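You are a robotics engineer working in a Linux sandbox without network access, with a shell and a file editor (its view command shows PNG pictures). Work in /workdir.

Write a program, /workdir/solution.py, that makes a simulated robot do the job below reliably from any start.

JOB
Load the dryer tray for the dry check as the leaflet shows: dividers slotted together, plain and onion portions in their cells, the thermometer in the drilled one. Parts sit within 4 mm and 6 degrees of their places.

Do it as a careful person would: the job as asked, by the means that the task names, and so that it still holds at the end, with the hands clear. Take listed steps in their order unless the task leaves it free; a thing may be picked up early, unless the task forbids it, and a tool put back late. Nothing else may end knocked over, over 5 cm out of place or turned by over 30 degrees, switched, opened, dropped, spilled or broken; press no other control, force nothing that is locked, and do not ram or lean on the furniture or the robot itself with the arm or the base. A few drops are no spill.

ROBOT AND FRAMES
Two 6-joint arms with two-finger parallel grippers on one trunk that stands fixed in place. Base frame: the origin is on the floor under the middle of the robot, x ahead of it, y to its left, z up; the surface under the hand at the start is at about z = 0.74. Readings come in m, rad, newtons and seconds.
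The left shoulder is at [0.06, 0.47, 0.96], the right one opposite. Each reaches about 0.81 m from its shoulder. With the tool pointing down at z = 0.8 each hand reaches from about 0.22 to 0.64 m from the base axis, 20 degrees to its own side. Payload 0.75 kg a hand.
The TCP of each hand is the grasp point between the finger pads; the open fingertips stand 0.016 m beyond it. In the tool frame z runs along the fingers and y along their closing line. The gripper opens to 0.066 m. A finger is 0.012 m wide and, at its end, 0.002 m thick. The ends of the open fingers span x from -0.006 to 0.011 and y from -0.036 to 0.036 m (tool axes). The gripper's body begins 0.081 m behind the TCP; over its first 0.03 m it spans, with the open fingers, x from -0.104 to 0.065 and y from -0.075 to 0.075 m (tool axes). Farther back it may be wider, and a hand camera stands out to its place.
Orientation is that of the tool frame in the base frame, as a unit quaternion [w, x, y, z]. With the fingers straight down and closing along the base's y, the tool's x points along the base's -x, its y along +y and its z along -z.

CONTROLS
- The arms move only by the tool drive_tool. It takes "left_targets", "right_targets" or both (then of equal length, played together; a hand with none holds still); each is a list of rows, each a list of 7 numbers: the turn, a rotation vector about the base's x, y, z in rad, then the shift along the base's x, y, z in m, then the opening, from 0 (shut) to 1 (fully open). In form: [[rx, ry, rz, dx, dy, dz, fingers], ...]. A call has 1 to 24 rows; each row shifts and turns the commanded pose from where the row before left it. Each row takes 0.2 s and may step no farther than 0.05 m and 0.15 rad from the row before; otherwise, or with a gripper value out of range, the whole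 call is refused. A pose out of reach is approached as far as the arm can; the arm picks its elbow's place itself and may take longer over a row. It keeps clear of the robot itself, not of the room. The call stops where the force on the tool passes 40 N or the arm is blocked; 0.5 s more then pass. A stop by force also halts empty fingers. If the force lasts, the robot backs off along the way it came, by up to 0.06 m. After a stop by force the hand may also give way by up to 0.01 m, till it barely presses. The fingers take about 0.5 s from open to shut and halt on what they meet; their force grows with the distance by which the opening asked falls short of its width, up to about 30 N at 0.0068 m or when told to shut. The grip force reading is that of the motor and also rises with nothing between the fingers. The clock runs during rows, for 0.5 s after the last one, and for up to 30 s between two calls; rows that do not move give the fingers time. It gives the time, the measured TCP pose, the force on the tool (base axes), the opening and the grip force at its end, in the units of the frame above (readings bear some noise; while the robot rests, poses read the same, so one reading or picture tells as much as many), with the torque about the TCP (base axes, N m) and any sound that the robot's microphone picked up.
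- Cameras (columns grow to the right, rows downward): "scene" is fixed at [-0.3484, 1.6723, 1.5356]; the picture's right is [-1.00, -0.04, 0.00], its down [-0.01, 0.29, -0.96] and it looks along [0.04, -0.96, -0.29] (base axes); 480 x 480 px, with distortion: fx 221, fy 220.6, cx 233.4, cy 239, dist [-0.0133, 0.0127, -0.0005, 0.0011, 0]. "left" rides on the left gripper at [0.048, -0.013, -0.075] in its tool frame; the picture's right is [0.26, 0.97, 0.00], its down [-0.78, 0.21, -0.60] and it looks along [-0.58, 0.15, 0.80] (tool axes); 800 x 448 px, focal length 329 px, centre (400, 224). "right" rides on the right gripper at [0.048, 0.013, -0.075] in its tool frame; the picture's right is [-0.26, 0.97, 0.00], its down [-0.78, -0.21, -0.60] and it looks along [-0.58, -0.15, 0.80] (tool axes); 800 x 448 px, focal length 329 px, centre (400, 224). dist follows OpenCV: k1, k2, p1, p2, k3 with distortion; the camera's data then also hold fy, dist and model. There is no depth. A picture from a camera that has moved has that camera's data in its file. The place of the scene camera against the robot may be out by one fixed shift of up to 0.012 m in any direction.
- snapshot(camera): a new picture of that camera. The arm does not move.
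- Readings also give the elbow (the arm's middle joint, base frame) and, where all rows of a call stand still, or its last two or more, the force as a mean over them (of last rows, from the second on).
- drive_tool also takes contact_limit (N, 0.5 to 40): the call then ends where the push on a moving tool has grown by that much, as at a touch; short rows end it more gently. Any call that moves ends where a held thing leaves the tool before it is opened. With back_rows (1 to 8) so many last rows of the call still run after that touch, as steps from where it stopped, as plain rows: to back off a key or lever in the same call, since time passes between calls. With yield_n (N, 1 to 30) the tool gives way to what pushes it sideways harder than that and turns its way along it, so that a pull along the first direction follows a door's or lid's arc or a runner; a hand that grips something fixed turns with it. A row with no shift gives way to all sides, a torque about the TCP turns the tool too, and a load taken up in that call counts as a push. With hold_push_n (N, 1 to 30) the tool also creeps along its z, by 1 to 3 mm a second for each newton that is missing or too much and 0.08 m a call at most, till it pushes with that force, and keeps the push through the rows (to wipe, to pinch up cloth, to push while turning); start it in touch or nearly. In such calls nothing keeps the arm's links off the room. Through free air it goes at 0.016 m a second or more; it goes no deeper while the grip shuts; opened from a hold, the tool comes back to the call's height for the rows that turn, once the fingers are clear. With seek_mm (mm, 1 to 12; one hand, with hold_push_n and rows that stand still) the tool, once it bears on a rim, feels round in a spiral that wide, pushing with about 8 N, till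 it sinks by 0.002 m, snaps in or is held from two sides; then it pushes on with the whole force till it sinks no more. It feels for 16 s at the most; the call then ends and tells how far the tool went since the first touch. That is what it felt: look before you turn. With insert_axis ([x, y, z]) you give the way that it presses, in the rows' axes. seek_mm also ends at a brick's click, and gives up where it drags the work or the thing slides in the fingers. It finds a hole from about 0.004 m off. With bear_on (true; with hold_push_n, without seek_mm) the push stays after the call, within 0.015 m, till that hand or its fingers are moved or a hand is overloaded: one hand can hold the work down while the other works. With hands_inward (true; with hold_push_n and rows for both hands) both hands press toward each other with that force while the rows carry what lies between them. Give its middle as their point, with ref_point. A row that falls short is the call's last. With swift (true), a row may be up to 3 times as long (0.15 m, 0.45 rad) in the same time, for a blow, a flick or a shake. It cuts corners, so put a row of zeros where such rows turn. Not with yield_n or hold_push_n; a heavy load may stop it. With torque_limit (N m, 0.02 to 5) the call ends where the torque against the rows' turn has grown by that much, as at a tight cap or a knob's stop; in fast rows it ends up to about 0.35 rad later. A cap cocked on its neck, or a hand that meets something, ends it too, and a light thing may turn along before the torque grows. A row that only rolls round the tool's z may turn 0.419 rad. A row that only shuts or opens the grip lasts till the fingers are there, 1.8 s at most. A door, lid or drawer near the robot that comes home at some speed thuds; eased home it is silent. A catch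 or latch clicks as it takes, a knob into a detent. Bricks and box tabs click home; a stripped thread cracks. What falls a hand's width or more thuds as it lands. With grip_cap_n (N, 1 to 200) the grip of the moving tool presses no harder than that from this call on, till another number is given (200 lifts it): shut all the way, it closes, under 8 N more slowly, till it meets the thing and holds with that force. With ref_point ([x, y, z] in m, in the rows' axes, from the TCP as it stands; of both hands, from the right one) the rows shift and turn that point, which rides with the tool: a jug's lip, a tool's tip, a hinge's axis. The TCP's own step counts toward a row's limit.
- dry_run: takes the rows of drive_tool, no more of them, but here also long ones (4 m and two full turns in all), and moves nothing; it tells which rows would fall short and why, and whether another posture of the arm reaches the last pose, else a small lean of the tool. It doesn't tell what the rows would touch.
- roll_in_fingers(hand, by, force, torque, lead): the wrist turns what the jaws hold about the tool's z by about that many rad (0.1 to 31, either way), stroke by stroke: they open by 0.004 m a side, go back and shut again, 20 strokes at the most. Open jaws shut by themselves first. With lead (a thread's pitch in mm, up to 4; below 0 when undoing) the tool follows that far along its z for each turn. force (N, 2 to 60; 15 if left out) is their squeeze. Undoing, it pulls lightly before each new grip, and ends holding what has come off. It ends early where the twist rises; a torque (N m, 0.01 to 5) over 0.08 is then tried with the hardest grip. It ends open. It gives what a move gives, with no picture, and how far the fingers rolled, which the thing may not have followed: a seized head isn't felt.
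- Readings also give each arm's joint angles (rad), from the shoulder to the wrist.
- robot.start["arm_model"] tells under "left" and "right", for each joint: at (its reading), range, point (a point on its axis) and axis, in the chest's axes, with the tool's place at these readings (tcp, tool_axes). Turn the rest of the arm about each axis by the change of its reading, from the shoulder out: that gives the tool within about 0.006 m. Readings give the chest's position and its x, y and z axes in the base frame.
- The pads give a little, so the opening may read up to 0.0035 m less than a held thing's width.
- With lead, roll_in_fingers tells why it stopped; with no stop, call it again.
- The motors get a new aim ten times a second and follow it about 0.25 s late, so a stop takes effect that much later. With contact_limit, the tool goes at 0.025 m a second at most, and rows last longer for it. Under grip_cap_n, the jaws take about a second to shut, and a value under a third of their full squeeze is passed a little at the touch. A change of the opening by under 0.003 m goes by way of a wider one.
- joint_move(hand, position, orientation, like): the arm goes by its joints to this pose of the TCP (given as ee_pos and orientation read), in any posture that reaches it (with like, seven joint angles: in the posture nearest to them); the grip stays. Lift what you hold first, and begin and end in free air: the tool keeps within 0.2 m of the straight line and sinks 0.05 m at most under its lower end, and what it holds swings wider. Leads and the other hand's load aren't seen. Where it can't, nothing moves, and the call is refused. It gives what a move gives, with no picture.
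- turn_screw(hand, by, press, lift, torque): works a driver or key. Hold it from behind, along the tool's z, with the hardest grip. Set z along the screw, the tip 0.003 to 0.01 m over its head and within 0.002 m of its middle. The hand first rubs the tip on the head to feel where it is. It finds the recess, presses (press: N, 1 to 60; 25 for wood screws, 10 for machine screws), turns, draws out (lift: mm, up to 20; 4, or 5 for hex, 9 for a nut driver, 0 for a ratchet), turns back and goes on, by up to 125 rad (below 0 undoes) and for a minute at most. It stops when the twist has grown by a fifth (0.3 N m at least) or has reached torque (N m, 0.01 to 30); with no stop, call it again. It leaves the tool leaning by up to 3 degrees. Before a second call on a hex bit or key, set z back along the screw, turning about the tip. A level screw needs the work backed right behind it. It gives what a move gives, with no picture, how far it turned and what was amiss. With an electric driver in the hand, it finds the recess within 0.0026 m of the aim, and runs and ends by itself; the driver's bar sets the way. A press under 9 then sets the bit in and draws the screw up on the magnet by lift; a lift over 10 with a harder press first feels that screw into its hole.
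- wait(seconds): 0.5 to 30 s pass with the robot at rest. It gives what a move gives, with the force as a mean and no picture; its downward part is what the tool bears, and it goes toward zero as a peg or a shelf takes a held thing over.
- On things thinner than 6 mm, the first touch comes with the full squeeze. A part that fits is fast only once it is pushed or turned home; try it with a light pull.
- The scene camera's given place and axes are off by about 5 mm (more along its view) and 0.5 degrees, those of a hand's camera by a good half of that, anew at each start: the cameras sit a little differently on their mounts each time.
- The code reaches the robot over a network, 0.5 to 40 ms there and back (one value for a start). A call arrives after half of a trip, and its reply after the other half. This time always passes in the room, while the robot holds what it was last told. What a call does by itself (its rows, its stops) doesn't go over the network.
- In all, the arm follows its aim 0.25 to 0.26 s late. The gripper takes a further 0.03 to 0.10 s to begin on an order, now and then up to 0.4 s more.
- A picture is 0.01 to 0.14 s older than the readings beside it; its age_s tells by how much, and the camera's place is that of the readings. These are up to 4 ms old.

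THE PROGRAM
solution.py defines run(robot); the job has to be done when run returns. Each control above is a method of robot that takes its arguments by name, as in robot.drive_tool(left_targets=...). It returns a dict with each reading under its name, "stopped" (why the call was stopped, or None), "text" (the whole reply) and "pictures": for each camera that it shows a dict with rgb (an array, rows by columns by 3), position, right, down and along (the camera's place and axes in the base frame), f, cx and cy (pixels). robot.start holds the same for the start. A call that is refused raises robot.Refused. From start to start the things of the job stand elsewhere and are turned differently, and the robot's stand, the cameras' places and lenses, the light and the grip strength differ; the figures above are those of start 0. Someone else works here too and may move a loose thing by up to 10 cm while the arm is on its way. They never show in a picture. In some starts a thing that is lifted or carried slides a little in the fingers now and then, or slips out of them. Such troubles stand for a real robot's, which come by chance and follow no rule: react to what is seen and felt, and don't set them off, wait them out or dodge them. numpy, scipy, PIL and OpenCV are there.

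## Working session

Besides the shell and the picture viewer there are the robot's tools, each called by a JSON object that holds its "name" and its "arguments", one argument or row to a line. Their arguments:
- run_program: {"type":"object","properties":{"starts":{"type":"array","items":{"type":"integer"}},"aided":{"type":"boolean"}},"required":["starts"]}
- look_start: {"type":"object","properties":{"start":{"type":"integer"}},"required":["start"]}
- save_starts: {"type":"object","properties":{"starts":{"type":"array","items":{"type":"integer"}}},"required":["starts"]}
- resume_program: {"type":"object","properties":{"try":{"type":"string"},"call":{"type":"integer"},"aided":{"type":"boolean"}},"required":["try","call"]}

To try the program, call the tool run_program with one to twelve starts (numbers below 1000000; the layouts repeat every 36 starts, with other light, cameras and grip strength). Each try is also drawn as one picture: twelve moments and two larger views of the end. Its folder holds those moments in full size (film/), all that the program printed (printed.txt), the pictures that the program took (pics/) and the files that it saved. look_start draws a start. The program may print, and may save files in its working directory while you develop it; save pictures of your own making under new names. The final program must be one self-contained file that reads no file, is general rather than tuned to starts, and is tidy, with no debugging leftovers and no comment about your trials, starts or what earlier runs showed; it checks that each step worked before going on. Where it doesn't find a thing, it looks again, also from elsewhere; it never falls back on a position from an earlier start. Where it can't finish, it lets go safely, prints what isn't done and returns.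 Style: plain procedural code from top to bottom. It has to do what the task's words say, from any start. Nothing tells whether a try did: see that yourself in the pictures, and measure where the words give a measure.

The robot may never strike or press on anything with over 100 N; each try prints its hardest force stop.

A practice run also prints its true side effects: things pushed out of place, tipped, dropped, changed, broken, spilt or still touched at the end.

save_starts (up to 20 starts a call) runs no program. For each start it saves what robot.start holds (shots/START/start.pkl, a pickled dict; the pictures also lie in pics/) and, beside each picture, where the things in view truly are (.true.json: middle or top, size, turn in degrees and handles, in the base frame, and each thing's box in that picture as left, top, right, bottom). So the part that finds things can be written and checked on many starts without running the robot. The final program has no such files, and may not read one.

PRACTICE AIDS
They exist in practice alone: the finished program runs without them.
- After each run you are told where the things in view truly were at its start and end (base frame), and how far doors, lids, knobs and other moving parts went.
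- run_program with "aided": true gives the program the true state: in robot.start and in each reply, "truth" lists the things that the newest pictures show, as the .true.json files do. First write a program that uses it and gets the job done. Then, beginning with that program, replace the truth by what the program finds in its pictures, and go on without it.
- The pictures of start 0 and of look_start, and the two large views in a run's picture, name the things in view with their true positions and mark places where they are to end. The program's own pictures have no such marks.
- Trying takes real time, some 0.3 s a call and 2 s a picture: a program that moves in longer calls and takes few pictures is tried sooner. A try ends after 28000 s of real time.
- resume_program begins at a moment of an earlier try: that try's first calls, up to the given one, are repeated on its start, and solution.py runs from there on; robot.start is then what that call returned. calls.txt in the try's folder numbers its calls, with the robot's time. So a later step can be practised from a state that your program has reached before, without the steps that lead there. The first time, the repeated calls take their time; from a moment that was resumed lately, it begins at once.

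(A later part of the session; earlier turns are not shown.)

```bash
cd /workdir && cat src/e_find.py src/ef_thermo.py src/f_plan.py
```

```text
# ------------------------------------------------------------------ finding things

COUNTS = {"long": 1, "cross": 4, "portion": 10}
CELL = 0.002
WORK_AREA = np.array([[0.2, -0.72], [0.9, 0.72]])
LYING = np.array([0.02, 0.02, 1e-4, 1e-4, 1e-4, 0.2])
ASLANT = np.array([0.02, 0.02, 0.002, 0.05, 0.05, 0.2])


def plan_view(views, maps, masks, height):
    """Maps made from the pictures, laid on a level plane and blended; rows run along y. Unseen cells are NaN."""
    xs, ys = np.meshgrid(*[np.arange(low, high, CELL) for low, high in WORK_AREA.T])
    points = np.c_[xs.ravel(), ys.ravel(), np.full(xs.size, height)]
    total, weights = np.zeros(xs.shape), np.zeros(xs.shape)
    for view, values, mask in zip(views, maps, masks):
        camera = camera_in(view)
        pixels, depths = pixels_of(view.arm, camera, points)
        pixels = np.where(depths[:, None] > 0.03, pixels, -9).reshape(*xs.shape, 2)
        ranges = np.linalg.norm(points - camera[:3, 3], axis=1).reshape(xs.shape)
        weight = (sample(mask, pixels) > 250) * (camera[2, 3] - height) ** 2 / ranges**3
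        total += weight * sample(values, pixels) / 255
        weights += weight
    return np.float32(np.where(weights > 0.15, total / np.maximum(weights, 1e-9), np.nan))


def colour_plan(views, colour, height):
    return plan_view(views, [colours_of(view)[colour] for view in views], map(clear_of_fingers, views), height)


def best_rectangle(plan, size, rim, yaws):
    """The rectangle that is fullest of the colour while its rim is emptiest: score, x, y and yaw."""
    side, best = int(np.hypot(*plan.shape)), (-1.0, 0.0, 0.0, 0.0)
    inner = np.maximum(np.round(np.array(size) / CELL / 2).astype(int) * 2 - 1, 1)
    outer = inner + 2 * round(rim / CELL)
    filled, middle = np.nan_to_num(plan, nan=0.3), np.array(plan.shape[::-1]) / 2
    for yaw in yaws:
        axes = about(2, yaw)[:2, :2]
        warp = np.c_[axes, middle - axes @ (side / 2, side / 2)]
        turned = cv2.warpAffine(filled, warp, (side, side), flags=cv2.INTER_LINEAR | cv2.WARP_INVERSE_MAP)
        core, whole = (cv2.boxFilter(turned, -1, tuple(map(int, box)), normalize=False) for box in (inner, outer))
        _, score, _, spot = cv2.minMaxLoc(core / float(inner.prod()) - (whole - core) / float(outer.prod() - inner.prod()))
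        if score > best[0]:
            best = (score, *(WORK_AREA[0] + CELL * (warp @ (*spot, 1))), yaw)
    return best


def outline_cells(pose, size):
    return np.int32((place_of(pose, CORNERS[[0, 2, 6, 4]] * size)[:, :2] - WORK_AREA[0]) / CELL + 0.5)


def find_all(w, views, name, count):
    """Find up to `count` things of a kind that are not yet known."""
    shape = KINDS[name]
    plan = colour_plan(views, shape.colour, BOARD_TOP + shape.size[2] - 0.004)
    size = shape.size[:2] if name == "portion" else (shape.size[0], 0.005)
    yaws = np.radians(np.arange(0, 180, {"long": 1, "cross": 2, "portion": 5}[name]))
    found, known = [], [thing for thing in w.things if thing.kind.colour == shape.colour and thing.hand is None]
    while len(found) < count:
        for thing in known + found:
            cv2.fillConvexPoly(plan, outline_cells(thing.pose, thing.kind.size + 0.008), 0)
        score, x, y, yaw = best_rectangle(plan, size, 0.014, yaws)
        if score < 0.35:
            break
        found.append(new_thing(name, resting(w, name, x, y, yaw)))
    return found


def find_board(views):
    green = cv2.morphologyEx(np.uint8(colour_plan(views, "green", BOARD_TOP) > 0.5), cv2.MORPH_OPEN, np.ones((7, 7)))
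    _, labels, stats, _ = cv2.connectedComponentsWithStats(green)
    large = np.flatnonzero(stats[:, cv2.CC_STAT_AREA] > 0.01 / CELL**2)
    cells = np.argwhere(np.isin(labels, large[large > 0]))
    if not len(cells):
        raise Trouble("the board is not in view")
    middle, (length, width), angle = cv2.minAreaRect(np.float32(cells[:, ::-1]))
    yaw = np.radians(angle + 90 * (width > length))
    return new_thing("board", flat(*(WORK_AREA[0] + CELL * np.array(middle)), BOARD_TOP - 0.004, yaw))


def find_tray(w, views):
    plan = sum(colour_plan(views, colour, BOARD_TOP + 0.015) for colour in ("grey", "brown"))
    plan *= cv2.fillConvexPoly(np.zeros_like(plan), outline_cells(w.board.pose, w.board.kind.size), 1)
    score, x, y, yaw = best_rectangle(plan, KINDS["tray"].size[:2], 0.02, np.radians(np.arange(60, 121, 2)))
    if score < 0.4:
        raise Trouble("the tray is not in view")
    return new_thing("tray", flat(x, y, BOARD_TOP + 0.0105, yaw - np.pi))


def find_stand(w, views):
    plan = colour_plan(views, "dark", BOARD_TOP + 0.008)
    plan *= cv2.fillConvexPoly(np.zeros_like(plan), outline_cells(w.board.pose, w.board.kind.size), 1)
    for thing in w.things[1:]:
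        cv2.fillConvexPoly(plan, outline_cells(thing.pose, thing.kind.size + 0.008), 0)
    score, x, y, _ = best_rectangle(plan, (0.04, 0.04), 0.01, [0.0])
    return [new_thing("stand", shift(x, y, BOARD_TOP + 0.013))] if score > 0.3 else []


def calibrate(w, views):
    """Find the board, the tray and the dividers, and calibrate both arms against them."""
    for arm in w.arms.values():
        arm.gains = white_balance([view.rgb for view in views if view.arm is arm])
    fingers = [new_thing("fingers", np.eye(4), hand) for hand in HANDS]
    fit(w, views, [], fingers, (0.005, 0.003, 0.001), calibrate=True)
    w.board = find_board(views)
    w.things = [w.board]
    fit(w, views, [(w.board, LYING)], fingers, (0.04, 0.03, 0.02, 0.01, 0.005), calibrate=True)
    w.tray = find_tray(w, views)
    w.things.append(w.tray)
    fit(w, views, [(thing, LYING) for thing in w.things], fingers, (0.015, 0.008, 0.004), calibrate=True)
    for name, count in COUNTS.items():
        w.things += find_all(w, views, name, count)
    for doubts in ((0.006, 0.004), (0.003, 0.002), (0.001,)):
        fit(w, views, [(thing, LYING) for thing in w.things], fingers, doubts, calibrate=True)
        for thing in w.things[2:]:
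            thing.pose = resting(w, thing.name, *thing.pose[:2, 3], yaw_of(thing.pose))
    w.things += find_stand(w, views)


# ------------------------------------------------------------------ finding the thermometer

DIAL_RADIUS, DIAL_HALF, STEM_RADIUS, STEM_END = 0.015, 0.0045, 0.0013, 0.0365


def clear_of_known(w, view):
    """A mask of the pixels that show neither the fingers, nor a known thing, nor the board's edge."""
    mask, camera, parts = clear_of_fingers(view), camera_in(view), np.linspace(0, 1, 9)
    rim = [block(0.9, 0.001, 0.008, y=y) for y in (-0.1875, 0.1875)] + [block(0.001, 0.375, 0.008, x=x)
                                                                        for x in (-0.45, 0.45)]
    boxes = surroundings(w) + [(w.board.pose, edge) for edge in rim]
    boxes += [(pose_in(w, view, thing), solid) for thing in w.things[1:] if thing.name != "thermometer"
              for solid in thing.kind.solids]
    for pose, (low, high) in boxes:
        points = low - 0.002 + np.array(list(itertools.product(parts, parts, (0, 1)))) * (high - low + 0.004)
        pixels, depths = pixels_of(view.arm, camera, place_of(pose, points))
        if (depths > 0.02).sum() > 2:
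            cv2.fillConvexPoly(mask, cv2.convexHull(np.int32(pixels[depths > 0.02])), 0)
    return cv2.erode(mask, np.ones((3, 3), np.uint8))


def edge_field(view, blur):
    """Each pixel's edge as a vector: its length up to one for strength, its angle twice the edge's."""
    logs = cv2.GaussianBlur(np.log(np.float32(view.rgb) + 12), (0, 0), blur)
    x, y = cv2.Sobel(logs, -1, 1, 0) / 8, cv2.Sobel(logs, -1, 0, 1) / 8
    field = np.dstack([(x * x - y * y).sum(axis=2), (2 * x * y).sum(axis=2)])
    slope = np.sqrt(np.linalg.norm(field, axis=2, keepdims=True)) + 1e-6
    return field / (slope * (slope + np.float32(0.06 / blur)))


def thermometer_outline(eye, middles, axes):
    """For many poses: points on the dial's and the stem's edges, their directions, and which are visible."""
    sight = eye - middles
    above = (sight * axes).sum(axis=1)[:, None]
    toward = unit(sight - above * axes + 1e-9)
    middles, axes, toward = middles[:, None], axes[:, None], toward[:, None]
    across = np.cross(axes, toward)
    angles = np.linspace(0, 2 * np.pi, 14, endpoint=False)[:, None]
    out, tangent = np.cos(angles) * toward + np.sin(angles) * across, np.cos(angles) * across - np.sin(angles) * toward
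    depths = np.linspace(DIAL_HALF + 0.003, STEM_END - 0.003, 8)
    aside = np.linalg.norm(sight - above * axes[:, 0], axis=1)[:, None]
    shown = (above < 0) | ((depths - DIAL_HALF) * aside > DIAL_RADIUS * (above + depths))
    parts = []
    for side in (-1, 1):
        parts += [(middles + side * DIAL_HALF * axes + DIAL_RADIUS * out, tangent,
                   (side * above > DIAL_HALF) | (np.cos(angles.T) * aside > DIAL_RADIUS)),
                  (middles - depths[:, None] * axes + side * STEM_RADIUS * across, axes.repeat(8, axis=1), shown),
                  (middles + side * DIAL_RADIUS * across + [[-0.002], [0.002]] * axes, axes.repeat(2, axis=1),
                   (aside > np.abs(above) / 2).repeat(2, axis=1))]
    return [np.concatenate(part, axis=1) for part in zip(*parts)]


def edge_match(view, field, middles, axes):
    """How well the picture's edges bear out each of many poses of the thermometer."""
    camera = inverse(camera_in(view))
    points, directions, visible = thermometer_outline(np.zeros(3), place_of(camera, middles), axes @ camera[:3, :3].T)
    slopes = points[..., :2] / np.maximum(points[..., 2:], 0.01)
    x, y = np.moveaxis(unit(directions[..., :2] - slopes * directions[..., 2:] + 1e-9), -1, 0)
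    edges = sample(field, view.arm.centre + view.arm.focal * slopes)
    return (visible * (edges[..., 0] * (y * y - x * x) - edges[..., 1] * 2 * x * y)).mean(axis=1)


def match_thermometer(views, masks, middles, axes, settle=None):
    """Breed the best of many guesses at the dial's middle and axis. Returns the best one's score and pose."""
    chance = np.random.default_rng(0)
    for blur, spreads in ((1.8, (0.002, 0.0015)), (1.3, (0.0012, 0.0009, 0.0006)), (0.9, (0.0004, 0.0002, 0.0001))):
        fields = [edge_field(view, blur) * (mask[..., None] > 0) for view, mask in zip(views, masks)]
        for spread in spreads:
            if settle:
                settle(middles, axes)
            scores = np.sum([edge_match(view, field, middles, axes) for view, field in zip(views, fields)], axis=0)
            best = np.argsort(-scores)[:10 + int(40000 * spread)]
            score, middle, axis = scores[best[0]], middles[best[0]], axes[best[0]]
            parents = chance.choice(best, 800)
            middles = np.r_[middles[best], middles[parents] + chance.normal(0, spread, (800, 3))]
            axes = np.r_[axes[best], unit(axes[parents] + chance.normal(0, 50 * spread, (800, 3)))]
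    return score / len(views), frame(Rotation.align_vectors([axis], [UP])[0].as_matrix(), middle)


def match_lying(w, views, masks, spot, reach):
    """Match a thermometer that lies near a spot: flat on its face, on its side, or propped on an edge."""
    def rest(middles, axes, least, most):
        """Keep the tilts between two bounds, and the dials' lowest points near the surface under them."""
        tilts = np.clip(np.arccos(axes[:, 2]), *np.radians([least, most]))
        axes[:] = np.c_[np.sin(tilts)[:, None] * unit(axes[:, :2]), np.cos(tilts)]
        beyond = (np.abs(place_of(inverse(w.board.pose), middles)[:, :2]) - w.board.kind.size[:2] / 2).max(axis=1)
        height = DIAL_RADIUS * np.sin(tilts) + DIAL_HALF * abs(np.cos(tilts))
        middles[:, 2] = np.clip(middles[:, 2], np.where(beyond < -DIAL_RADIUS, BOARD_TOP, TABLE_TOP) + height - 0.001,
                                np.where(beyond < DIAL_RADIUS, BOARD_TOP, TABLE_TOP) + height + 0.001)

    chance, results = np.random.default_rng(0), []
    for least, most, count, favour in ((179.9, 180, 1500, 1.1), (45, 110, 9000, 1.0), (110, 175, 4000, 0.9)):
        tilts, yaws = np.radians(chance.uniform(least, most, count)), chance.uniform(0, 2 * np.pi, count)
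        middles = np.c_[spot[:2] + chance.uniform(-reach, reach, (count, 2)), chance.uniform(0, 0.025, count) + TABLE_TOP]
        axes = np.c_[np.sin(tilts) * np.cos(yaws), np.sin(tilts) * np.sin(yaws), np.cos(tilts)]
        score, pose = match_thermometer(views, masks, middles, axes, lambda m, a: rest(m, a, least, most))
        results.append((favour * score, pose))
    return max(results, key=lambda result: result[0])


def odd_spots(w, views, count):
    """The spots on the table with the most edges that nothing known explains."""
    strengths = [255 * ramp(np.linalg.norm(edge_field(view, 1.2), axis=2), 0.15, 0.45) for view in views]
    plan = np.nan_to_num(plan_view(views, strengths, [clear_of_known(w, view) for view in views], BOARD_TOP + 0.004))
    table = outline_cells(shift(0.1) @ w.board.pose, np.array([1.17, 0.59, 0]))
    plan = cv2.GaussianBlur(plan * cv2.fillConvexPoly(np.zeros_like(plan), table, 1), (0, 0), 0.009 / CELL)
    spots = []
    for _ in range(count):
        cell = cv2.minMaxLoc(plan)[3]
        cv2.circle(plan, cell, int(0.04 / CELL), 0, -1)
        spots.append(np.r_[WORK_AREA[0] + CELL * np.array(cell), BOARD_TOP + 0.008])
    return spots


def best_views(views, point, count):
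    return sorted(views, key=lambda view: -sight_quality(view, point))[:count]


def sight_quality(view, point):
    """How well a picture shows a point: more for near and steep, zero if it is out of sight."""
    camera = camera_in(view)
    pixels, depths = pixels_of(view.arm, camera, point + 0.012 * CORNERS * (2, 2, 0))
    sight = camera[:3, 3] - point
    shown = (sample(clear_of_fingers(view), pixels) > 250) & (depths > 0.03)
    return shown.mean() ** 2 * sight[2] / np.linalg.norm(sight) ** 3


# ------------------------------------------------------------------ choosing grips and viewpoints

FINGERTIP, PINCH = 0.016, 0.010
HOVER, CLOSE, ENTRY, CARRY_HEIGHT = 0.062, 0.04, 0.022, 0.82
OPENINGS = {"portion": FULL_OPENING, "cross": 0.02, "long": 0.02, "tray": 0.02}
TWO_HANDED = ("long", "tray")
BODY_POINTS = np.array(list(itertools.product(np.linspace(-0.104, 0.065, 9), np.linspace(-0.075, 0.075, 7),
                                              (-0.081, -0.111))))


def finger_points(width):
    return np.array([(x * (0.007 + 0.2 * depth) + 0.001, side * (width / 2 + out * (0.002 + 0.41 * depth)),
                      FINGERTIP - depth) for depth in (0, 0.005, 0.01, 0.016, 0.024, 0.035, 0.05)
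                     for x in (-1, -0.33, 0.33, 1) for side in (-1, 1) for out in (0, 1)])


def hand_boxes(tool, width):
    """A gripper's fingers, body and wrist, as boxes with their poses."""
    return [(tool, block(0.05, width + 0.05, 0.07, x=0.005, z=-0.046)),
            (tool, block(0.169, 0.15, 0.03, x=-0.0195, z=-0.096)), (tool, block(0.14, 0.13, 0.15, x=0.01, z=-0.186))]


def boxes_of(things):
    return [(thing.pose, solid) for thing in things if thing.hand is None for solid in thing.kind.solids]


def room_boxes(w, left_out=None):
    """The table, what stands behind the board, and the things, as boxes with their poses."""
    return ([(np.eye(4), block(4, 4, 0.2, z=TABLE_TOP - 0.1))] + surroundings(w)
            + boxes_of(thing for thing in w.things if thing is not left_out))


def obstacles(boxes):
    """Boxes as their inverse poses and half sizes."""
    return (np.array([inverse(pose @ shift(*corners.mean(axis=0))) for pose, corners in boxes]),
            np.array([(corners[1] - corners[0]) / 2 for _, corners in boxes]))


def clearance(around, points):
    """The least distance from the points to the obstacles; below zero they are inside."""
    poses, halves = around
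    beyond = np.abs(points @ poses[:, :3, :3].transpose(0, 2, 1) + poses[:, None, :3, 3]) - halves[:, None]
    return (np.linalg.norm(np.maximum(beyond, 0), axis=2) + np.minimum(beyond.max(axis=2), 0)).min()


def crowding(around, tool, width):
    """A cost for the gripper's coming too near to anything at this pose."""
    return (max(0, 0.004 - clearance(around, place_of(tool, finger_points(width)))) * 1500
            + max(0, 0.012 - clearance(around, place_of(tool, BODY_POINTS))) * 2000)


def drawn_back(tools, height):
    """Tool poses drawn back from a grip till they are this much higher, with the grip well in the camera's view."""
    tools, aside = tools.copy(), 0.014
    depths = (height - aside * tools[..., 2:3, 0]) / tools[..., 2:3, 2]
    tools[..., :3, 3] += aside * tools[..., :3, 0] + depths * tools[..., :3, 2]
    return tools


def lifted(pose):
    return shift(z=CARRY_HEIGHT - pose[2, 3]) @ pose


def pinches(spots):
    """Grips across a thing's y at spots (x, y, lowest point of the fingers, cost) and at any lean:
    the tool's poses in the thing's frame, and their costs."""
    tools, costs = [], []
    for (x, y, z, cost), flip, lean in itertools.product(spots, (0, np.pi), np.radians(np.arange(-35, 51, 5))):
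        height = z + (FINGERTIP - PINCH) * np.cos(lean) + 0.007 * abs(np.sin(lean))
        tools.append(flat(x, y, height, flip) @ about(1, np.pi - lean) @ shift(z=-PINCH))
        costs.append(cost + 4 * (lean - 0.1) ** 2)
    return np.array(tools), np.array(costs)


def both_ways(offsets):
    return sorted({sign * offset for offset in offsets for sign in (-1, 1)})


GRIPS = {
    "portion": pinches([(x, 0, z, 5000 * x**2 + 200 * (z + 0.006)) for x in both_ways((0, 0.008, 0.016, 0.026, 0.035))
                        for z in (-0.006, -0.001)]),
    "cross": pinches([(x, 0, -0.004, 1200 * x**2) for x in both_ways((0.017, 0.023, 0.03, 0.04, 0.05, 0.06))]),
    "long": pinches([(x, 0, -0.004, 10 * abs(abs(x) - 0.19)) for x in both_ways((0.11, 0.19, 0.215))]),
    "tray": pinches([(x, -0.098, 0.001, 10 * abs(abs(x) - 0.2)) for x in both_ways((0.1, 0.2, 0.22))]),
}


def plan_grip(thing, start, goal, arm, around, limit):
    """The cheapest grip with which an arm takes the thing from the start to the goal: its cost and pose, or None."""
    tools, costs = GRIPS[thing.name]
    way = [nudged(start, part * step_between(start, goal)) for part in np.linspace(0, 1, 7)]
    way = [start, *(way if thing.name == "tray" else map(lifted, way)), goal]
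    q = joints_for(arm, np.array([drawn_back(start @ tools, HOVER), *(pose @ tools for pose in way),
                                  drawn_back(goal @ tools, HOVER)]))
    margins = np.minimum(q - JOINT_LOW, JOINT_HIGH - q).min(axis=(0, 2))
    usable = (margins > 0) & (np.abs(np.diff(q, axis=0)).max(axis=(0, 2)) < 1.2)
    if thing.name in TWO_HANDED:
        usable &= (tools[:, :3, 3] @ start[1, :3]) * arm.side > 0
    costs, best = np.where(usable, costs + 20 * np.maximum(0.12 - margins, 0), np.inf), None
    for i in np.argsort(costs)[:150]:
        if costs[i] >= limit:
            break
        cost = costs[i] + sum(crowding(around, pose @ tools[i], OPENINGS[thing.name]) for pose in (start, goal))
        if cost < limit:
            limit, best = cost, (cost, tools[i])
    return best


def plan_move(w, thing, start, goal, limit=25.0):
    """The cheapest way to move a thing that may end either way round: its grips by hand, end pose and cost."""
    around, best = obstacles(room_boxes(w, thing)), None
    for end in (goal, goal @ about(2, np.pi)):
        if thing.name in TWO_HANDED:
            teams = [HANDS] if end[:3, 0] @ start[:3, 0] > 0 else []
        else:
            teams = [[hand] for hand in HANDS]
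        for hands in teams:
            grips = [plan_grip(thing, start, end, w.arms[hand], around, limit) for hand in hands]
            if all(grips):
                limit = max(cost for cost, _ in grips)
                best = SimpleNamespace(thing=thing, grips={hand: tool for hand, (_, tool) in zip(hands, grips)},
                                       end=end, cost=limit)
    return best


def viewpoint(w, arm, target, heading, tilt, distance, others=()):
    """A free pose from which an arm's camera sees the target past the fingertips, as nearly as can be along
    this heading, tilt from the vertical and distance. Other boxes may be in the way. Returns its cost, too."""
    sight = arm.mount[:3, :3] @ unit(np.array([0, -0.29, 1]))
    changes = np.array(list(itertools.product(np.radians(np.arange(-180, 180, 15)),
                                              np.radians(np.arange(-50, 21, 10)), (0, 0.04, 0.08, 0.14))))
    tools = np.array([flat(*target, heading + swing) @ about(1, np.pi + 0.34 - tilt - lean)
                      @ shift(*-(arm.mount[:3, 3] + (distance + farther) * sight)) for swing, lean, farther in changes])
    costs = np.where(joint_margin(arm, tools) > 0.03, np.abs(changes) @ (1, 1.3, 8), np.inf)
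    around = obstacles(room_boxes(w) + list(others))
    gripper = np.vstack([BODY_POINTS, finger_points(FULL_OPENING), BODY_POINTS * (0.7, 0.9, 2)])
    for i in np.argsort(costs)[:np.isfinite(costs).sum()]:
        if clearance(around, place_of(tools[i], gripper)) > 0.025:
            return costs[i], tools[i]
    return np.inf, None
```

```bash
cd /workdir && cat src/g_look.py src/h_handle.py
```

```text
# ------------------------------------------------------------------ keeping track of things

SURVEY = [(0.30, 0.33, 0.98, 0, -5), (0.36, 0.54, 0.98, 0, -5), (0.55, 0.54, 0.96, 0, 0), (0.54, 0.33, 0.96, 0, 0),
          (0.52, 0.40, 0.93, -100, -10), (0.45, 0.24, 0.87, -85, 20), (0.37, 0.15, 0.85, -15, 25),
          (0.47, 0.16, 0.92, 0, -10), (0.40, 0.14, 0.88, 85, -15), (0.42, 0.30, 0.94, 50, 10)]
NUDGED = np.array([0.001, 0.001, 1e-4, 1e-4, 1e-4, 0.01])
SLID = np.array([0.003, 0.003, 1e-4, 1e-4, 1e-4, 0.008])
PLACED = np.array([0.005, 0.005, 0.003, 0.05, 0.05, 0.06])
FALLEN = np.array([0.02, 0.02, 0.012, 0.25, 0.25, 0.2])
HELD = np.array([0.004, 0.0006, 0.003, 0.012, 0.06, 0.012])


def parking(arm):
    return flat(0.3, 0.52 * arm.side, 0.95, 0) @ about(1, np.pi)


def go_to(w, goals):
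    """Take empty, open hands to these poses, and park a hand that is not needed."""
    goals = dict(goals)
    for hand, arm in w.arms.items():
        arm.fingers = 1.0
        if hand not in goals and np.linalg.norm(miss_of(w, {hand: parking(arm)})) > 0.05:
            goals[hand] = parking(arm)
    if goals:
        travel(w, goals)


def survey(w, again):
    """Pictures of the whole table from both hands; each time again from somewhat other places."""
    views, chance = [], np.random.default_rng(again)
    for spot in SURVEY:
        x, y, z, yaw, lean = spot + min(again, 1) * chance.uniform((-0.04, 0, 0, -20, -6), (0, 0.04, 0.03, 20, 6))
        travel(w, {hand: flat(x, y * arm.side, z, np.radians(yaw) * arm.side) @ about(1, np.pi - np.radians(lean))
                   for hand, arm in w.arms.items()}, 0.04 * (not views))
        views += [look(w, hand) for hand in HANDS]
    return views


def look_around(w, target, tilt=0.5, distance=0.22):
    """Three pictures of a spot from different sides, by the hand on its side."""
    arm = w.arms["left" if target[1] > 0 else "right"]
    views, outward = [], np.arctan2(*(target - arm.base[:3, 3])[1::-1])
    for swing in (-1.1, 0, 1.1):
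        _, tool = viewpoint(w, arm, target, outward + swing, tilt, distance)
        if tool is not None:
            go_to(w, {arm.name: tool})
            views.append(look(w, arm.name))
    return views


def sort_portion(thing, views):
    """Tell plain from onion by the pale flakes on top, and the drilled one by its dark middle."""
    if not views:
        return
    view = best_views(views, thing.pose[:3, 3], 1)[0]
    quality = sight_quality(view, place_of(thing.pose, (0, 0, 0.011)))
    top = np.stack(np.meshgrid(np.arange(-36, 37), np.arange(-20, 21), [11]), axis=-1).reshape(-1, 3) / 1000
    pixels = pixels_of(view.arm, camera_in(view), place_of(thing.pose, top))[0].reshape(41, 73, 2)
    free, green = sample(clear_of_fingers(view), pixels) > 250, sample(view.rgb, pixels)[..., 1] + 4
    if free.mean() > 0.3 and quality > thing.sighting:
        usual = np.median(green[free])
        flaked = np.log(np.percentile(green[free], 97) / usual) > 0.36
        drilled = cv2.blur(green, (5, 5))[17:24, 33:40].min() < 0.45 * usual
        thing.sort, thing.sighting = "drilled" if drilled else "onion" if flaked else "plain", quality
        thing.features = np.log(np.percentile(green[free], 97) / usual), cv2.blur(green, (5, 5))[17:24, 33:40].min() / usual  # dev


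def refit(w, views, thing, doubt, doubts=(0.008, 0.005, 0.003, 0.0015, 0.001)):
    """Update a thing from the pictures, along with the tray and its contents."""
    others = [(other, SLID if other is w.tray else NUDGED) for other in w.things
              if other is not thing and (other is w.tray or other.in_tray)]
    fit(w, views, [(thing, doubt)] + others, doubts=doubts)


def locate(w, views, thing):
    """Update a thing that may lie aslant on others. One that lies nearly flat is taken to do so."""
    thing.in_tray = False
    refit(w, views, thing, PLACED if len(views) < 3 else FALLEN, (0.012, 0.008, 0.005, 0.003, 0.0015, 0.001))
    level = resting(w, thing.name, *thing.pose[:2, 3], yaw_of(thing.pose))
    change = step_between(level, thing.pose)
    note(w, "located", thing, change)
    if abs(change[2]) < 0.004 and np.linalg.norm(change[3:]) < 0.07:
        thing.pose = level
        refit(w, views, thing, LYING, (0.004, 0.002, 0.001))
    thing.in_tray = over_tray(w, *thing.pose[:2, 3])


def missing(w):
    counts = {name: count - sum(thing.name == name for thing in w.things) for name, count in COUNTS.items()}
    return {name: count for name, count in counts.items() if count > 0}


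def forget(w, things):
    w.things = [thing for thing in w.things if all(thing is not other for other in things)]


def take_stock(w, views):
    """Update all that the pictures show: forget what they belie, and find what is missing."""
    known = [thing for thing in w.things if thing.name in COUNTS]
    fit(w, views, [(w.tray, SLID)] + [(thing, SLID) for thing in known], doubts=(0.006, 0.003, 0.0015, 0.001))
    forget(w, [thing for thing in known if thing.shown > 60 and thing.seen < 0.3])
    for name, count in missing(w).items():
        for thing in find_all(w, views, name, count):
            w.things.append(thing)
            locate(w, views, thing)
            note(w, "found", thing)
            if thing.seen < 0.4:
                forget(w, [thing])
    for thing in w.things:
        if thing.name == "portion":
            sort_portion(thing, views)


def find_again(w, spot):
    """Look for what is missing: first round a spot, then all over the table."""
    take_stock(w, look_around(w, np.r_[spot[:2], BOARD_TOP], distance=0.26))
    for _ in range(2):
        if missing(w):
            w.surveys += 1
            take_stock(w, survey(w, w.surveys))
    if missing(w):
        raise Trouble("cannot find every " + " and ".join(missing(w)))


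# ------------------------------------------------------------------ picking and placing

WIDTHS = {"portion": (0.05, 0.0615), "cross": (0.0008, 0.006), "long": (0.0008, 0.006), "tray": (0.002, 0.012)}


def holds(w, plan):
    low, high = WIDTHS[plan.thing.name]
    return all(low <= w.arms[hand].width <= high for hand in plan.grips)


def check_grip(w, plan):
    if not holds(w, plan):
        raise Trouble(f"the {plan.thing.name} is not in the fingers")


def take_hold(w, plan):
    """Look at the thing from close by, then close the fingers on it."""
    thing, hands = plan.thing, list(plan.grips)
    go_to(w, {hand: drawn_back(thing.pose @ tool, HOVER) for hand, tool in plan.grips.items()})
    line(w, {hand: drawn_back(thing.pose @ tool, CLOSE) for hand, tool in plan.grips.items()}, 0.012, rest=2)
    views, expected, sort = [look(w, hand) for hand in hands], thing.pose, thing.sort
    refit(w, views, thing, SLID if thing is w.tray else LYING)
    note(w, "before", thing, step_between(expected, thing.pose))
    if thing.seen < 0.4 or thing.ends_seen < 0.25:
        raise Trouble(f"the {thing.name} is not where it was")
    if thing.name == "portion":
        sort_portion(thing, views)
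        if thing.sort != sort:
            raise Trouble(f"the portion is {thing.sort}, not {sort}")
    for hand in hands:
        w.arms[hand].fingers = OPENINGS[thing.name] / FULL_OPENING
    goals = {hand: thing.pose @ tool for hand, tool in plan.grips.items()}
    settle(w, raised(goals, ENTRY), 0.0012)
    line(w, goals, 0.008, touching=True)
    note(w, "down", thing, miss_of(w, goals))
    if np.linalg.norm(miss_of(w, goals)) > 0.005:
        raise Trouble(f"the fingers are held up on their way to the {thing.name}")
    set_fingers(w, hands, 0)
    note(w, "shut", thing, miss_of(w, goals))
    check_grip(w, plan)


def tools_for(w, plan, pose):
    """The poses of the hands that put the thing, as they now hold it, at this pose."""
    change = pose @ inverse(where(w, plan.thing))
    return {hand: change @ tool_pose(w.arms[hand]) for hand in plan.grips}


def let_go(w, plan):
    """Open the fingers and draw them back. Returns pictures of the thing from there."""
    thing, hands = plan.thing, list(plan.grips)
    thing.pose, thing.hand = where(w, thing), None
    set_fingers(w, hands, OPENINGS[thing.name])
    tools = {hand: tool_pose(w.arms[hand]) for hand in hands}
    line(w, raised(tools, ENTRY + 0.004), 0.013, rest=0)
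    for hand in hands:
        w.arms[hand].fingers = 1.0
    line(w, {hand: drawn_back(tool, HOVER) for hand, tool in tools.items()}, 0.02, rest=3)
    return [look(w, hand) for hand in hands]


def watcher_for(w, hand, target):
    """Bring the other hand's camera to where it sees the target from its own side. Returns that hand, if any."""
    other = w.arms[HANDS[hand == "left"]]
    _, tool = viewpoint(w, other, target, -other.side * np.pi / 2, 1.05, 0.22,
                        hand_boxes(tool_pose(w.arms[hand]), w.arms[hand].width))
    if tool is None:
        return []
    travel(w, {other.name: tool})
    return [other.name]


def see_held(w, thing, hands):
    """Find how the thing sits in the fingers; it may have slid or swung in them."""
    views, held = [look(w, hand) for hand in hands], thing.pose
    for along, swing in itertools.product((0, -0.012, 0.012), (0, -0.2, 0.2)):
        pivot = shift(along, 0, PINCH)
        thing.pose = pivot @ about(1, swing) @ shift(z=-PINCH) @ held
        refit(w, views, thing, HELD)
        note(w, "held", thing, step_between(held, thing.pose))
        if thing.seen > 0.55 and thing.ends_seen > 0.35:
            return
    thing.pose = held
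    raise Trouble(f"the {thing.name} sits badly in the fingers")


def set_down(w, plan, base, place):
    """Lower the held thing to a place that is given in the base thing's frame, till it sits."""
    thing, hands = plan.thing, list(plan.grips)
    line(w, tools_for(w, plan, lifted(base.pose @ place)), 0.025, rest=0)
    line(w, tools_for(w, plan, shift(z=0.03) @ base.pose @ place), 0.012, rest=2)
    if thing.name == "cross" and base is not w.board:
        hands += watcher_for(w, hands[0], (base.pose @ place)[:3, 3] + 0.01 * UP)
    for _ in range(4):
        check_grip(w, plan)
        see_held(w, thing, hands)
        goals = tools_for(w, plan, base.pose @ place)
        settle(w, raised(goals, ENTRY))
        note(w, "entry", thing, miss_of(w, raised(goals, ENTRY)))
        line(w, goals, 0.006, touching=True)
        note(w, "lower", thing, miss_of(w, goals))
        if miss_of(w, goals)[2] > -0.0035:
            return
        line(w, raised(goals, 0.028), 0.012, rest=2)
    raise Trouble(f"the {thing.name} does not go down into its place")


def carry(w, plan, base):
    """Pick a thing up and set it down at the plan's end, which rides with the base thing."""
    thing, hand = plan.thing, next(iter(plan.grips))
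    place = inverse(base.pose) @ plan.end
    take_hold(w, plan)
    origin = thing.pose
    thing.pose, thing.hand, thing.in_tray = inverse(tool_pose(w.arms[hand])) @ origin, hand, False
    try:
        line(w, tools_for(w, plan, lifted(origin)), 0.016, rest=0)
        check_grip(w, plan)
        set_down(w, plan, base, place)
    except Trouble:
        if holds(w, plan):
            for pose in (lifted(where(w, thing)), lifted(origin), origin):
                line(w, tools_for(w, plan, pose), 0.016, touching=True)
        raise
    locate(w, let_go(w, plan), thing)
    note(w, "placed", thing, step_between(base.pose @ place, thing.pose))
    if thing.seen < 0.4:
        raise Trouble(f"the {thing.name} is not where it was put")


def slide(w, plan):
    """Slide the tray or the long divider with both hands."""
    thing = plan.thing
    take_hold(w, plan)
    goals = tools_for(w, plan, plan.end)
    settle(w, goals, 0.001, touching=True)
    note(w, "slid", thing, miss_of(w, goals))
    move_to(w, thing, shift(*-miss_of(w, goals)[:2]) @ plan.end)
    refit(w, let_go(w, plan), thing, LYING, (0.015, 0.008, 0.004, 0.002, 0.001))
    note(w, "slid to", thing, step_between(plan.end, thing.pose))
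    if thing.seen < 0.3:
        raise Trouble(f"the {thing.name} is not where it was put")


def withdraw(w):
    """Let go of everything and raise the hands."""
    for thing in w.things:
        thing.pose, thing.hand = where(w, thing), None
    for hand, arm in w.arms.items():
        tool = tool_pose(arm)
        if arm.fingers < 1 or tool[2, 3] < CARRY_HEIGHT:
            set_fingers(w, [hand], arm.width + 0.016)
            line(w, {hand: shift(z=max(CARRY_HEIGHT + 0.01 - tool[2, 3], 0.02)) @ tool}, 0.016)
            set_fingers(w, [hand], FULL_OPENING)
```

```bash
cd /workdir && cat src/k_job.py src/z_dev.py src/t_job.py off.py mm.py; ls runs | tail -20; ls runs/014_start1 | head -50
```

```text
# ------------------------------------------------------------------ loading the tray

def cells(*spots):
    """Places for portions in the tray's frame, whose x runs to the robot's right and whose y away from it."""
    return [shift(column * 0.0995, row * 0.0465, 0.0035) for column, row in spots]


STEPS = {"long": [shift(z=0.0005)],
         "cross": [flat(x, 0, 0.0005, np.pi / 2) for x in (0.05, -0.05, 0.15, -0.15)],
         "plain": cells((-1, 1), (-1, -1), (-2, 1), (-2, -1)),
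         "onion": cells((0, 1), (0, -1), (1, 1), (1, -1), (2, 1)),
         "drilled": cells((2, -1))}
AIMED, ALLOWED = 0.002, 0.0034
NEAREST_TRAY, EASY = 0.44, 3.0


def lies_at(thing, pose, tolerance):
    """Whether a thing lies at a pose, either way round."""
    local = inverse(pose) @ thing.pose
    angle = np.arccos(min(abs(local[0, 0]), 1))
    return (np.linalg.norm(local[:3, 3]) < tolerance and local[2, 2] > 0.997
            and angle < min((tolerance + 0.001) / (thing.kind.size[0] / 2), 0.08))


def next_step(w):
    """The leaflet's first step that is not done: its sort of thing, its open places, and the things for them."""
    for sort, places in STEPS.items():
        goals = [w.tray.pose @ place for place in places]
        things = [thing for thing in w.things if thing.sort == sort]
        goals_left = [goal for goal in goals if not any(lies_at(thing, goal, ALLOWED) for thing in things)]
        if goals_left:
            return sort, goals_left, [thing for thing in things
                                      if not any(lies_at(thing, goal, ALLOWED) for goal in goals)]
    return None


def free_way(w, direction):
    """How far the tray can slide toward the robot (-1) or away from it (1), and the thing that stops it."""
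    stops, half = [(np.inf, None)], w.tray.kind.size / 2
    for thing in w.things[2:]:
        along, across, _ = place_of(inverse(w.tray.pose) @ thing.pose, CORNERS * thing.kind.size).T
        if not thing.in_tray and max(along.min(), -along.max()) < half[0] + 0.006 and across.mean() * direction > 0:
            stops.append(((across * direction).min() - half[1] - 0.02, thing))
    return min(stops, key=lambda stop: stop[0])


def slide_tray(w, goal):
    w.subject = w.tray
    plan = plan_move(w, w.tray, w.tray.pose, goal)
    if plan is None:
        raise Trouble("the tray's rim is out of reach")
    slide(w, plan)


def free_spots(w, thing):
    """Level spots beside the tray's way where a thing can be put, the nearest first."""
    if thing.name == "long":
        return [w.tray.pose @ shift(0, y, 0.0005) for y in (-0.04, -0.06)]
    around = obstacles(surroundings(w) + boxes_of(other for other in w.things[1:] if other is not thing))
    body = np.array(list(itertools.product(np.linspace(-0.5, 0.5, 9), (-0.5, 0, 0.5), [0]))) * thing.kind.size
    spots = []
    for x, y, yaw in itertools.product(np.arange(-0.15, 0.16, 0.025), both_ways(np.arange(0.32, 0.55, 0.025)),
                                       np.radians([0, 45, 90, 135])):
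        pose = resting(w, thing.name, *(w.board.pose[:2, 3] + (x, y)), yaw)
        points = place_of(pose, body)
        if (pose[2, 2] > 0.9999 and np.abs(points[:, 1] - w.tray.pose[1, 3]).min() > 0.275
                and clearance(around, points) > 0.015):
            spots.append(pose)
    return sorted(spots, key=lambda pose: np.linalg.norm(pose[:3, 3] - thing.pose[:3, 3]))


def move_on(w, thing, spots, goal=None):
    """Carry a thing to the first of these spots that it can be taken to, and on from there to any goal."""
    for limit, spot in itertools.product((EASY, 25), spots[:60]):
        plan = plan_move(w, thing, thing.pose, spot, limit)
        if plan and (goal is None or plan_move(w, thing, spot, goal)):
            w.subject = thing
            carry(w, plan, w.tray if over_tray(w, *spot[:2, 3]) else w.board)
            return True
    return False


def put_aside(w, thing):
    if not move_on(w, thing, free_spots(w, thing)):
        raise Trouble(f"the {thing.name} is in the way")


def load(w, plan):
    """Carry a thing to its place in the tray, and set it right if it has come to lie a little beside it."""
    thing, place = plan.thing, inverse(w.tray.pose) @ plan.end
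    w.subject = thing
    for _ in range(3):
        if thing.name == "long" and lies_at(thing, plan.end, 0.02):
            slide(w, plan)
        elif thing.name == "cross":
            long = next(other for other in w.things if other.name == "long")
            plan.end = long.pose @ inverse(w.tray.pose @ about(2, np.pi * (long.pose[:3, 0] @ w.tray.pose[:3, 0] < 0))) @ plan.end
            carry(w, plan, long)
        else:
            carry(w, plan, w.tray)
        tolerance = ALLOWED if thing.name == "cross" else AIMED
        plan = None if lies_at(thing, w.tray.pose @ place, tolerance) else plan_move(w, thing, thing.pose,
                                                                                     w.tray.pose @ place)
        if plan is None:
            break


def advance(w, sort, goals, things):
    """Bring one thing to its place or, failing that, do something that makes it possible."""
    if not things:
        raise Trouble(f"no {sort} portion is left")
    strays = [thing for thing in things if thing.in_tray]
    goal = goals[0]
    if strays:
        things = strays[:1]
        goal = next((goal for goal in goals if lies_at(things[0], goal, 0.03)), goal)
    plans = [plan_move(w, thing, thing.pose, goal) for thing in things]
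    plan = min(filter(None, plans), key=lambda plan: plan.cost - 10 * plan.thing.pose[0, 3], default=None)
    gap, blocker = free_way(w, -1)
    wanted = w.tray.pose[0, 3] - NEAREST_TRAY
    note(w, "plan", sort, plan, gap, wanted)
    if (plan is None or plan.cost > EASY) and min(gap, wanted) > 0.02:
        slide_tray(w, shift(-min(gap, wanted)) @ w.tray.pose)
    elif plan:
        load(w, plan)
    elif wanted > 0.02:
        put_aside(w, blocker)
    elif not any(move_on(w, thing, goals[1:] + free_spots(w, thing), goal) for thing in things):
        raise Trouble(f"no {sort} one can be brought to its place")


def recover(w):
    """After a trouble: let go, and find the thing again that was being handled."""
    withdraw(w)
    thing, w.subject = w.subject, None
    if thing is w.tray:
        w.surveys += 1
        views = survey(w, w.surveys)
        move_to(w, w.tray, find_tray(w, views).pose)
        refit(w, views, w.tray, LYING, (0.015, 0.008, 0.004, 0.002, 0.001))
    elif thing:
        forget(w, [thing])
        find_again(w, thing.pose[:3, 3])


# ---- dev harness
import pickle as _pickle, time as _time, traceback as _tb
class Spy:
    def __init__(s,robot):
        s._r=robot; s.start=robot.start; s.Refused=robot.Refused; s.log=[('start',{},robot.start)]; s.t0=_time.time(); s.truth=robot.start.get('truth'); s.n=0; s.marks=0; s.last=robot.start; s.out=open('notes.txt','w')
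    def __getattr__(s,name):
        f=getattr(s._r,name)
        def g(**kw):
            r=f(**kw); s.n+=1
            if 'left_ee_pos' in r: s.last=r
            if r.get('truth'): s.truth=r['truth']
            s.log.append((name,kw,{k:v for k,v in r.items() if k!='pictures'})); return r
        return g
    def save(s):
        _pickle.dump(s.log,open('log.pkl','wb')); print('calls',s.n,'pictures',sum(l[0]=='snapshot' for l in s.log),'real s',round(_time.time()-s.t0),'cpu',round(_time.process_time()))
np.set_printoptions(precision=1,suppress=True,linewidth=200)
def mm(step): return ' '.join('%.1f'%v for v in np.r_[step[:3]*1000,np.degrees(step[3:])])
_NAMES={'long':'long','cross':'cross','portion':'portion','tray':'dryer tray','thermometer':'button thermom'}
def true_of(w,thing):
    T=[x for x in (w.robot.truth or []) if _NAMES[thing.name] in x['name']]
    x=min(T,key=lambda x:np.linalg.norm(np.array(x['centre'])-where(w,thing)[:3,3]),default=None)
    return x if x and np.linalg.norm(np.array(x['centre'])-where(w,thing)[:3,3])<0.11 else None
def desc(p):
    if p is None: return 'none'
    return ' '.join('%s lean%d off%d yaw%d'%(h,round(np.degrees(np.arcsin(np.clip(-g[2,0],-1,1)))),place_of(g,(0,0,.01))[0]*1000,np.degrees(yaw_of(p.end@g@about(1,np.pi)))) for h,g in p.grips.items())+' cost %.1f from %s'%(p.cost,mm(p.thing.pose[:3,3]))
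def checkpoint(w):
    r,m=w.robot,getattr(w,'measured',None);w.robot=w.measured=None
    _pickle.dump(w,open('cp_%d.pkl'%r.n,'wb'));w.robot,w.measured=r,m
    print(r.n,'checkpoint',file=r.out,flush=True)
def resume(robot,path):
    w=_pickle.load(open(path,'rb'));w.robot=robot;robot.n=int(path.split('cp_')[1][:-4])
    for t in w.things: t.kind=KINDS[t.name]
    return w
def keep(w,tag,data):
    r,m=w.robot,getattr(w,'measured',None);w.robot=w.measured=None
    _pickle.dump((w,data),open('k_%d_%s.pkl'%(r.n,tag),'wb'));w.robot,w.measured=r,m
def note(w,what,thing=None,v=None,*more):
    R=w.robot;t=''
    if R is None or not hasattr(R,'out'): return
    if what=='plan': print(R.n,'== plan',thing,desc(v),'gap %.3f wanted %.3f'%more,file=R.out,flush=True);return
    if not hasattr(thing,'name'): print(R.n,what,thing if thing is not None else '',v if v is not None else '',*more,file=R.out,flush=True);return
    if what in('before','held','placed','slid to','found'):
        ims={}
        for f in w.measured:
            im=ims.setdefault(id(f.view),np.ascontiguousarray(f.view.rgb[:,:,::-1]))
            for a,b,c in zip(f.pixels,f.normals*(f.gaps/f.scale)[:,None],f.clear): cv2.line(im,tuple(np.round(a*16).astype(int)),tuple(np.round((a+b*3*c)*16).astype(int)),(0,255,255) if c else (0,0,255),1,cv2.LINE_AA,4)
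        for j,im in enumerate(list(ims.values())[:3]):
            im=np.ascontiguousarray(im[::-1,::-1]);cv2.putText(im,f'{R.n} {what} {thing.name}',(5,20),0,0.7,(255,255,255),2);cv2.imwrite(f'm{R.n:04d}_{j}.jpg',im)
        t='seen %.2f/%.2f n%d'%(thing.seen,thing.ends_seen,thing.shown)
        if thing.name=='portion' and what in('before','found'): t+=' %s %.2f %.2f q%.0f'%(thing.sort,*getattr(thing,'features',(0,0)),thing.sighting)
        x,tr=true_of(w,thing),true_of(w,w.tray)
        if x and tr:
            a=inverse(flat(*tr['centre'],np.radians(tr['yaw'])))@flat(*x['centre'],np.radians(x['yaw']));b=inverse(w.tray.pose)@where(w,thing)
            if thing is w.tray: a=flat(*tr['centre'],np.radians(tr['yaw']));b=thing.pose
            t+=" | true %.0f %.0f %.0f y%.0f t%s est-true %s y%.1f"%(*a[:3,3]*1000,np.degrees(yaw_of(a)),x['tilt'],mm(b[:3,3]-a[:3,3]),(np.degrees(yaw_of(b)-yaw_of(a))+90)%180-90)
    if what in('shut',): t='w '+' '.join('%.1f'%(a.width*1000) for a in w.arms.values())
    print(R.n,what,thing.name,'' if v is None else mm(v),t,file=R.out,flush=True)
RESUME=None
def run(robot):
    robot=Spy(robot)
    try:
        if RESUME: w=resume(robot,RESUME)
        else:
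            w=SimpleNamespace(robot=robot,arms={h:new_arm(h,robot.start) for h in HANDS},things=[],surveys=0,subject=None)
            views=survey(w,0)
            calibrate(w,views)
            take_stock(w,views)
            w.home=w.tray.pose
            spot=odd_spots(w,views,1)[0];near=best_views(views,spot,4)
            sc,P=match_lying(w,near,[clear_of_known(w,v) for v in near],spot,.016)
            w.things.append(new_thing('thermometer',P))
            note(w,'things',[(t.sort,mm(t.pose[:3,3]),round(t.seen,2)) for t in w.things],sc)
        troubles=0
        while troubles<4:
            checkpoint(w)
            try:
                step=next_step(w)
                if step is None: break
                advance(w,*step)
            except Trouble as e:
                troubles+=1
                print(robot.n,'TROUBLE',e);note(w,'TROUBLE',str(e))
                recover(w)
        slide_tray(w,w.home)
        go_to(w,{})
    except Exception: _tb.print_exc()
    finally: robot.save()
import pickle,sys,glob,json,time,numpy as np,cv2
import solution as S
np.set_printoptions(precision=3,suppress=True,linewidth=200)
from types import SimpleNamespace as NS
def load(run,upto=None):
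    L=pickle.load(open(glob.glob(f'runs/{run}*')[0]+'/log.pkl','rb'));st=L[0][2]
    w=NS(arms={h:S.new_arm(h,st) for h in S.HANDS},things=[]);views=[]
    for i,(name,kw,r) in enumerate(L[1:upto]):
        if name=='snapshot':
            if kw['camera']=='scene': continue
            w.robot=NS(snapshot=lambda camera:r);views.append(S.look(w,kw['camera']));views[-1].call=i+1
        elif 'left_ee_pos' in r:
            for a in w.arms.values(): S.read_arm(a,r)
    return w,views,L
def truth(start):
    T={}
    for s in(start%36,start%36+36,start%36+72):
        for f in glob.glob(f'shots/{s}/pics/*.true.json'):
            j=json.load(open(f))
            for t in (j if isinstance(j,list) else j['things']): T[(t['name'],tuple(np.round(t['centre'],2)))]=t
    return list(T.values())
def draw(w,view,measured=(),things=None):
    im=np.ascontiguousarray(view.rgb[:,:,::-1]);m=S.clear_of_fingers(view)
    cv2.drawContours(im,cv2.findContours(m,cv2.RETR_LIST,cv2.CHAIN_APPROX_NONE)[0],-1,(255,0,255),1)
    for f in measured:
        if f.view is view:
            for a,n,d in zip(f.pixels,f.normals,f.gaps/f.scale):
                cv2.line(im,tuple(np.round(a*16).astype(int)),tuple(np.round((a+n*d*3)*16).astype(int)),(0,255,255),1,cv2.LINE_AA,4)
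    return im[::-1,::-1]
def sheet(ims,cols,sc,out='v/m.png'):
    ims=[cv2.resize(np.ascontiguousarray(i),None,fx=sc,fy=sc,interpolation=cv2.INTER_AREA if sc<1 else cv2.INTER_CUBIC) for i in ims]
    while len(ims)%cols: ims.append(np.zeros_like(ims[0]))
    cv2.imwrite(out,np.vstack([np.hstack(ims[i:i+cols]) for i in range(0,len(ims),cols)]))
def compare(w,T,verbose=True):
    out=[]
    for t in w.things:
        c=[x for x in T if t.name in x['name']]
        if not c: continue
        x=min(c,key=lambda x:np.linalg.norm(np.array(x['centre'])-t.pose[:3,3]))
        d=(t.pose[:3,3]-x['centre'])*1000;dy=(np.degrees(S.yaw_of(t.pose))-x['yaw']+90)%180-90
        out.append(np.r_[d,dy])
        if verbose: print(f"{x['name'][:14]:14}",d,round(dy,1),'tilt',round(np.degrees(np.arccos(min(1,t.pose[2,2])))),x['tilt'],'seen %.2f'%t.seen,'score %.2f'%getattr(t,'score',0))
    return np.array(out)
def cal(run):
    w,views,fingers=pickle.load(open(f'v/cal_{run}.pkl','rb'))
    for t in w.things+fingers: t.kind=S.KINDS[t.name]
    return w,views,fingers
def gauge(w,T):
    "pose G with estimate = G @ truth, from the dividers"
    A=[];B=[]
    for t in w.things:
        if t.name in('long','cross'):
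            x=min((x for x in T if t.name in x['name']),key=lambda x:np.linalg.norm(np.array(x['centre'])-t.pose[:3,3]))
            if np.linalg.norm(np.array(x['centre'])-t.pose[:3,3])<0.015:
                P=S.flat(*x['centre'],np.radians(x['yaw']))
                e=np.array([[-.08,0,0],[.08,0,0]])*(3 if t.name=='long' else 1)
                a=S.place_of(P,e);b=S.place_of(t.pose,e)
                if np.linalg.norm(a[0]-b[0])>.05:b=b[::-1]
                A+=list(a);B+=list(b)
    A=np.array(A)[:,:2];B=np.array(B)[:,:2];a=A-A.mean(0);b=B-B.mean(0)
    th=np.arctan2((a[:,0]*b[:,1]-a[:,1]*b[:,0]).sum(),(a*b).sum());G=S.about(2,th);G[:2,3]=B.mean(0)-G[:2,:2]@A.mean(0)
    return G
def crop(w,view,pose,size,px=300,pad=1.25,edges=True):
    cam=S.camera_in(view);P=S.place_of(pose,S.CORNERS*size);p,d=S.pixels_of(view.arm,cam,P)
    if d.min()<0.03 or (np.abs(p.mean(0)-view.arm.centre)>view.arm.centre-10).any(): return None
    c=(p.min(0)+p.max(0))/2;r=(p.max(0)-p.min(0)).max()/2*pad;k=px/2/r
    M=np.array([[-k,0,px/2+k*c[0]],[0,-k,px/2+k*c[1]]])
    im=cv2.warpAffine(np.ascontiguousarray(view.rgb[:,:,::-1]),M,(px,px),flags=cv2.INTER_CUBIC)
    im=np.uint8(255*(im/255.)**0.75)
    q=np.int32((p@M[:,:2].T+M[:,2])*16)
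    if edges:
      for i in range(8):
        for j in(1,2,4):
            if not i&j: cv2.line(im,tuple(q[i]),tuple(q[i|j]),(0,255,255),1,cv2.LINE_AA,4)
    return im,r
import sys,cv2,numpy as np,glob
# mm.py run cols scale names...
run=glob.glob(f'runs/{sys.argv[1]}*')[0];cols=int(sys.argv[2]);sc=float(sys.argv[3]);ims=[]
for n in sys.argv[4:]:
    n,_,j=n.partition('_')
    for f in sorted(glob.glob(f'{run}/m{int(n):04d}_{j or "*"}.jpg')): ims.append(cv2.resize(cv2.imread(f),None,fx=sc,fy=sc,interpolation=cv2.INTER_AREA if sc<1 else cv2.INTER_CUBIC))
while len(ims)%cols: ims.append(np.zeros_like(ims[0]))
cv2.imwrite('v/m.png',np.vstack([np.hstack(ims[i:i+cols]) for i in range(0,len(ims),cols)]))
002_start1
004_start0
005_start5
006_start3
007_start3
008_start5
009_start5
010_start0
010_start14
010_start15
010_start17
010_start22
010_start30
011_start1
012_start1
013_start1
014_start1
014_start17
calls.txt
cp_106.pkl
cp_30.pkl
cp_48.pkl
cp_69.pkl
cp_85.pkl
film
film.png
log.pkl
m0035_0.jpg
m0035_1.jpg
m0048_0.jpg
m0048_1.jpg
m0048_2.jpg
m0052_0.jpg
m0052_1.jpg
m0061_0.jpg
m0061_1.jpg
m0069_0.jpg
m0069_1.jpg
m0074_0.jpg
m0074_1.jpg
m0085_0.jpg
m0085_1.jpg
m0088_0.jpg
m0098_0.jpg
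m0098_1.jpg
m0106_0.jpg
m0110_0.jpg
m0119_0.jpg
m0119_1.jpg
m0126_0.jpg
m0126_1.jpg
m0134_0.jpg
m0138_0.jpg
m0148_0.jpg
m0148_1.jpg
m0160_0.jpg
m0160_1.jpg
m0160_2.jpg
m0191_0.jpg
m0191_1.jpg
m0191_2.jpg
m0222_0.jpg
m0222_1.jpg
m0222_2.jpg
notes.txt
pics
printed.txt
solution.py
```

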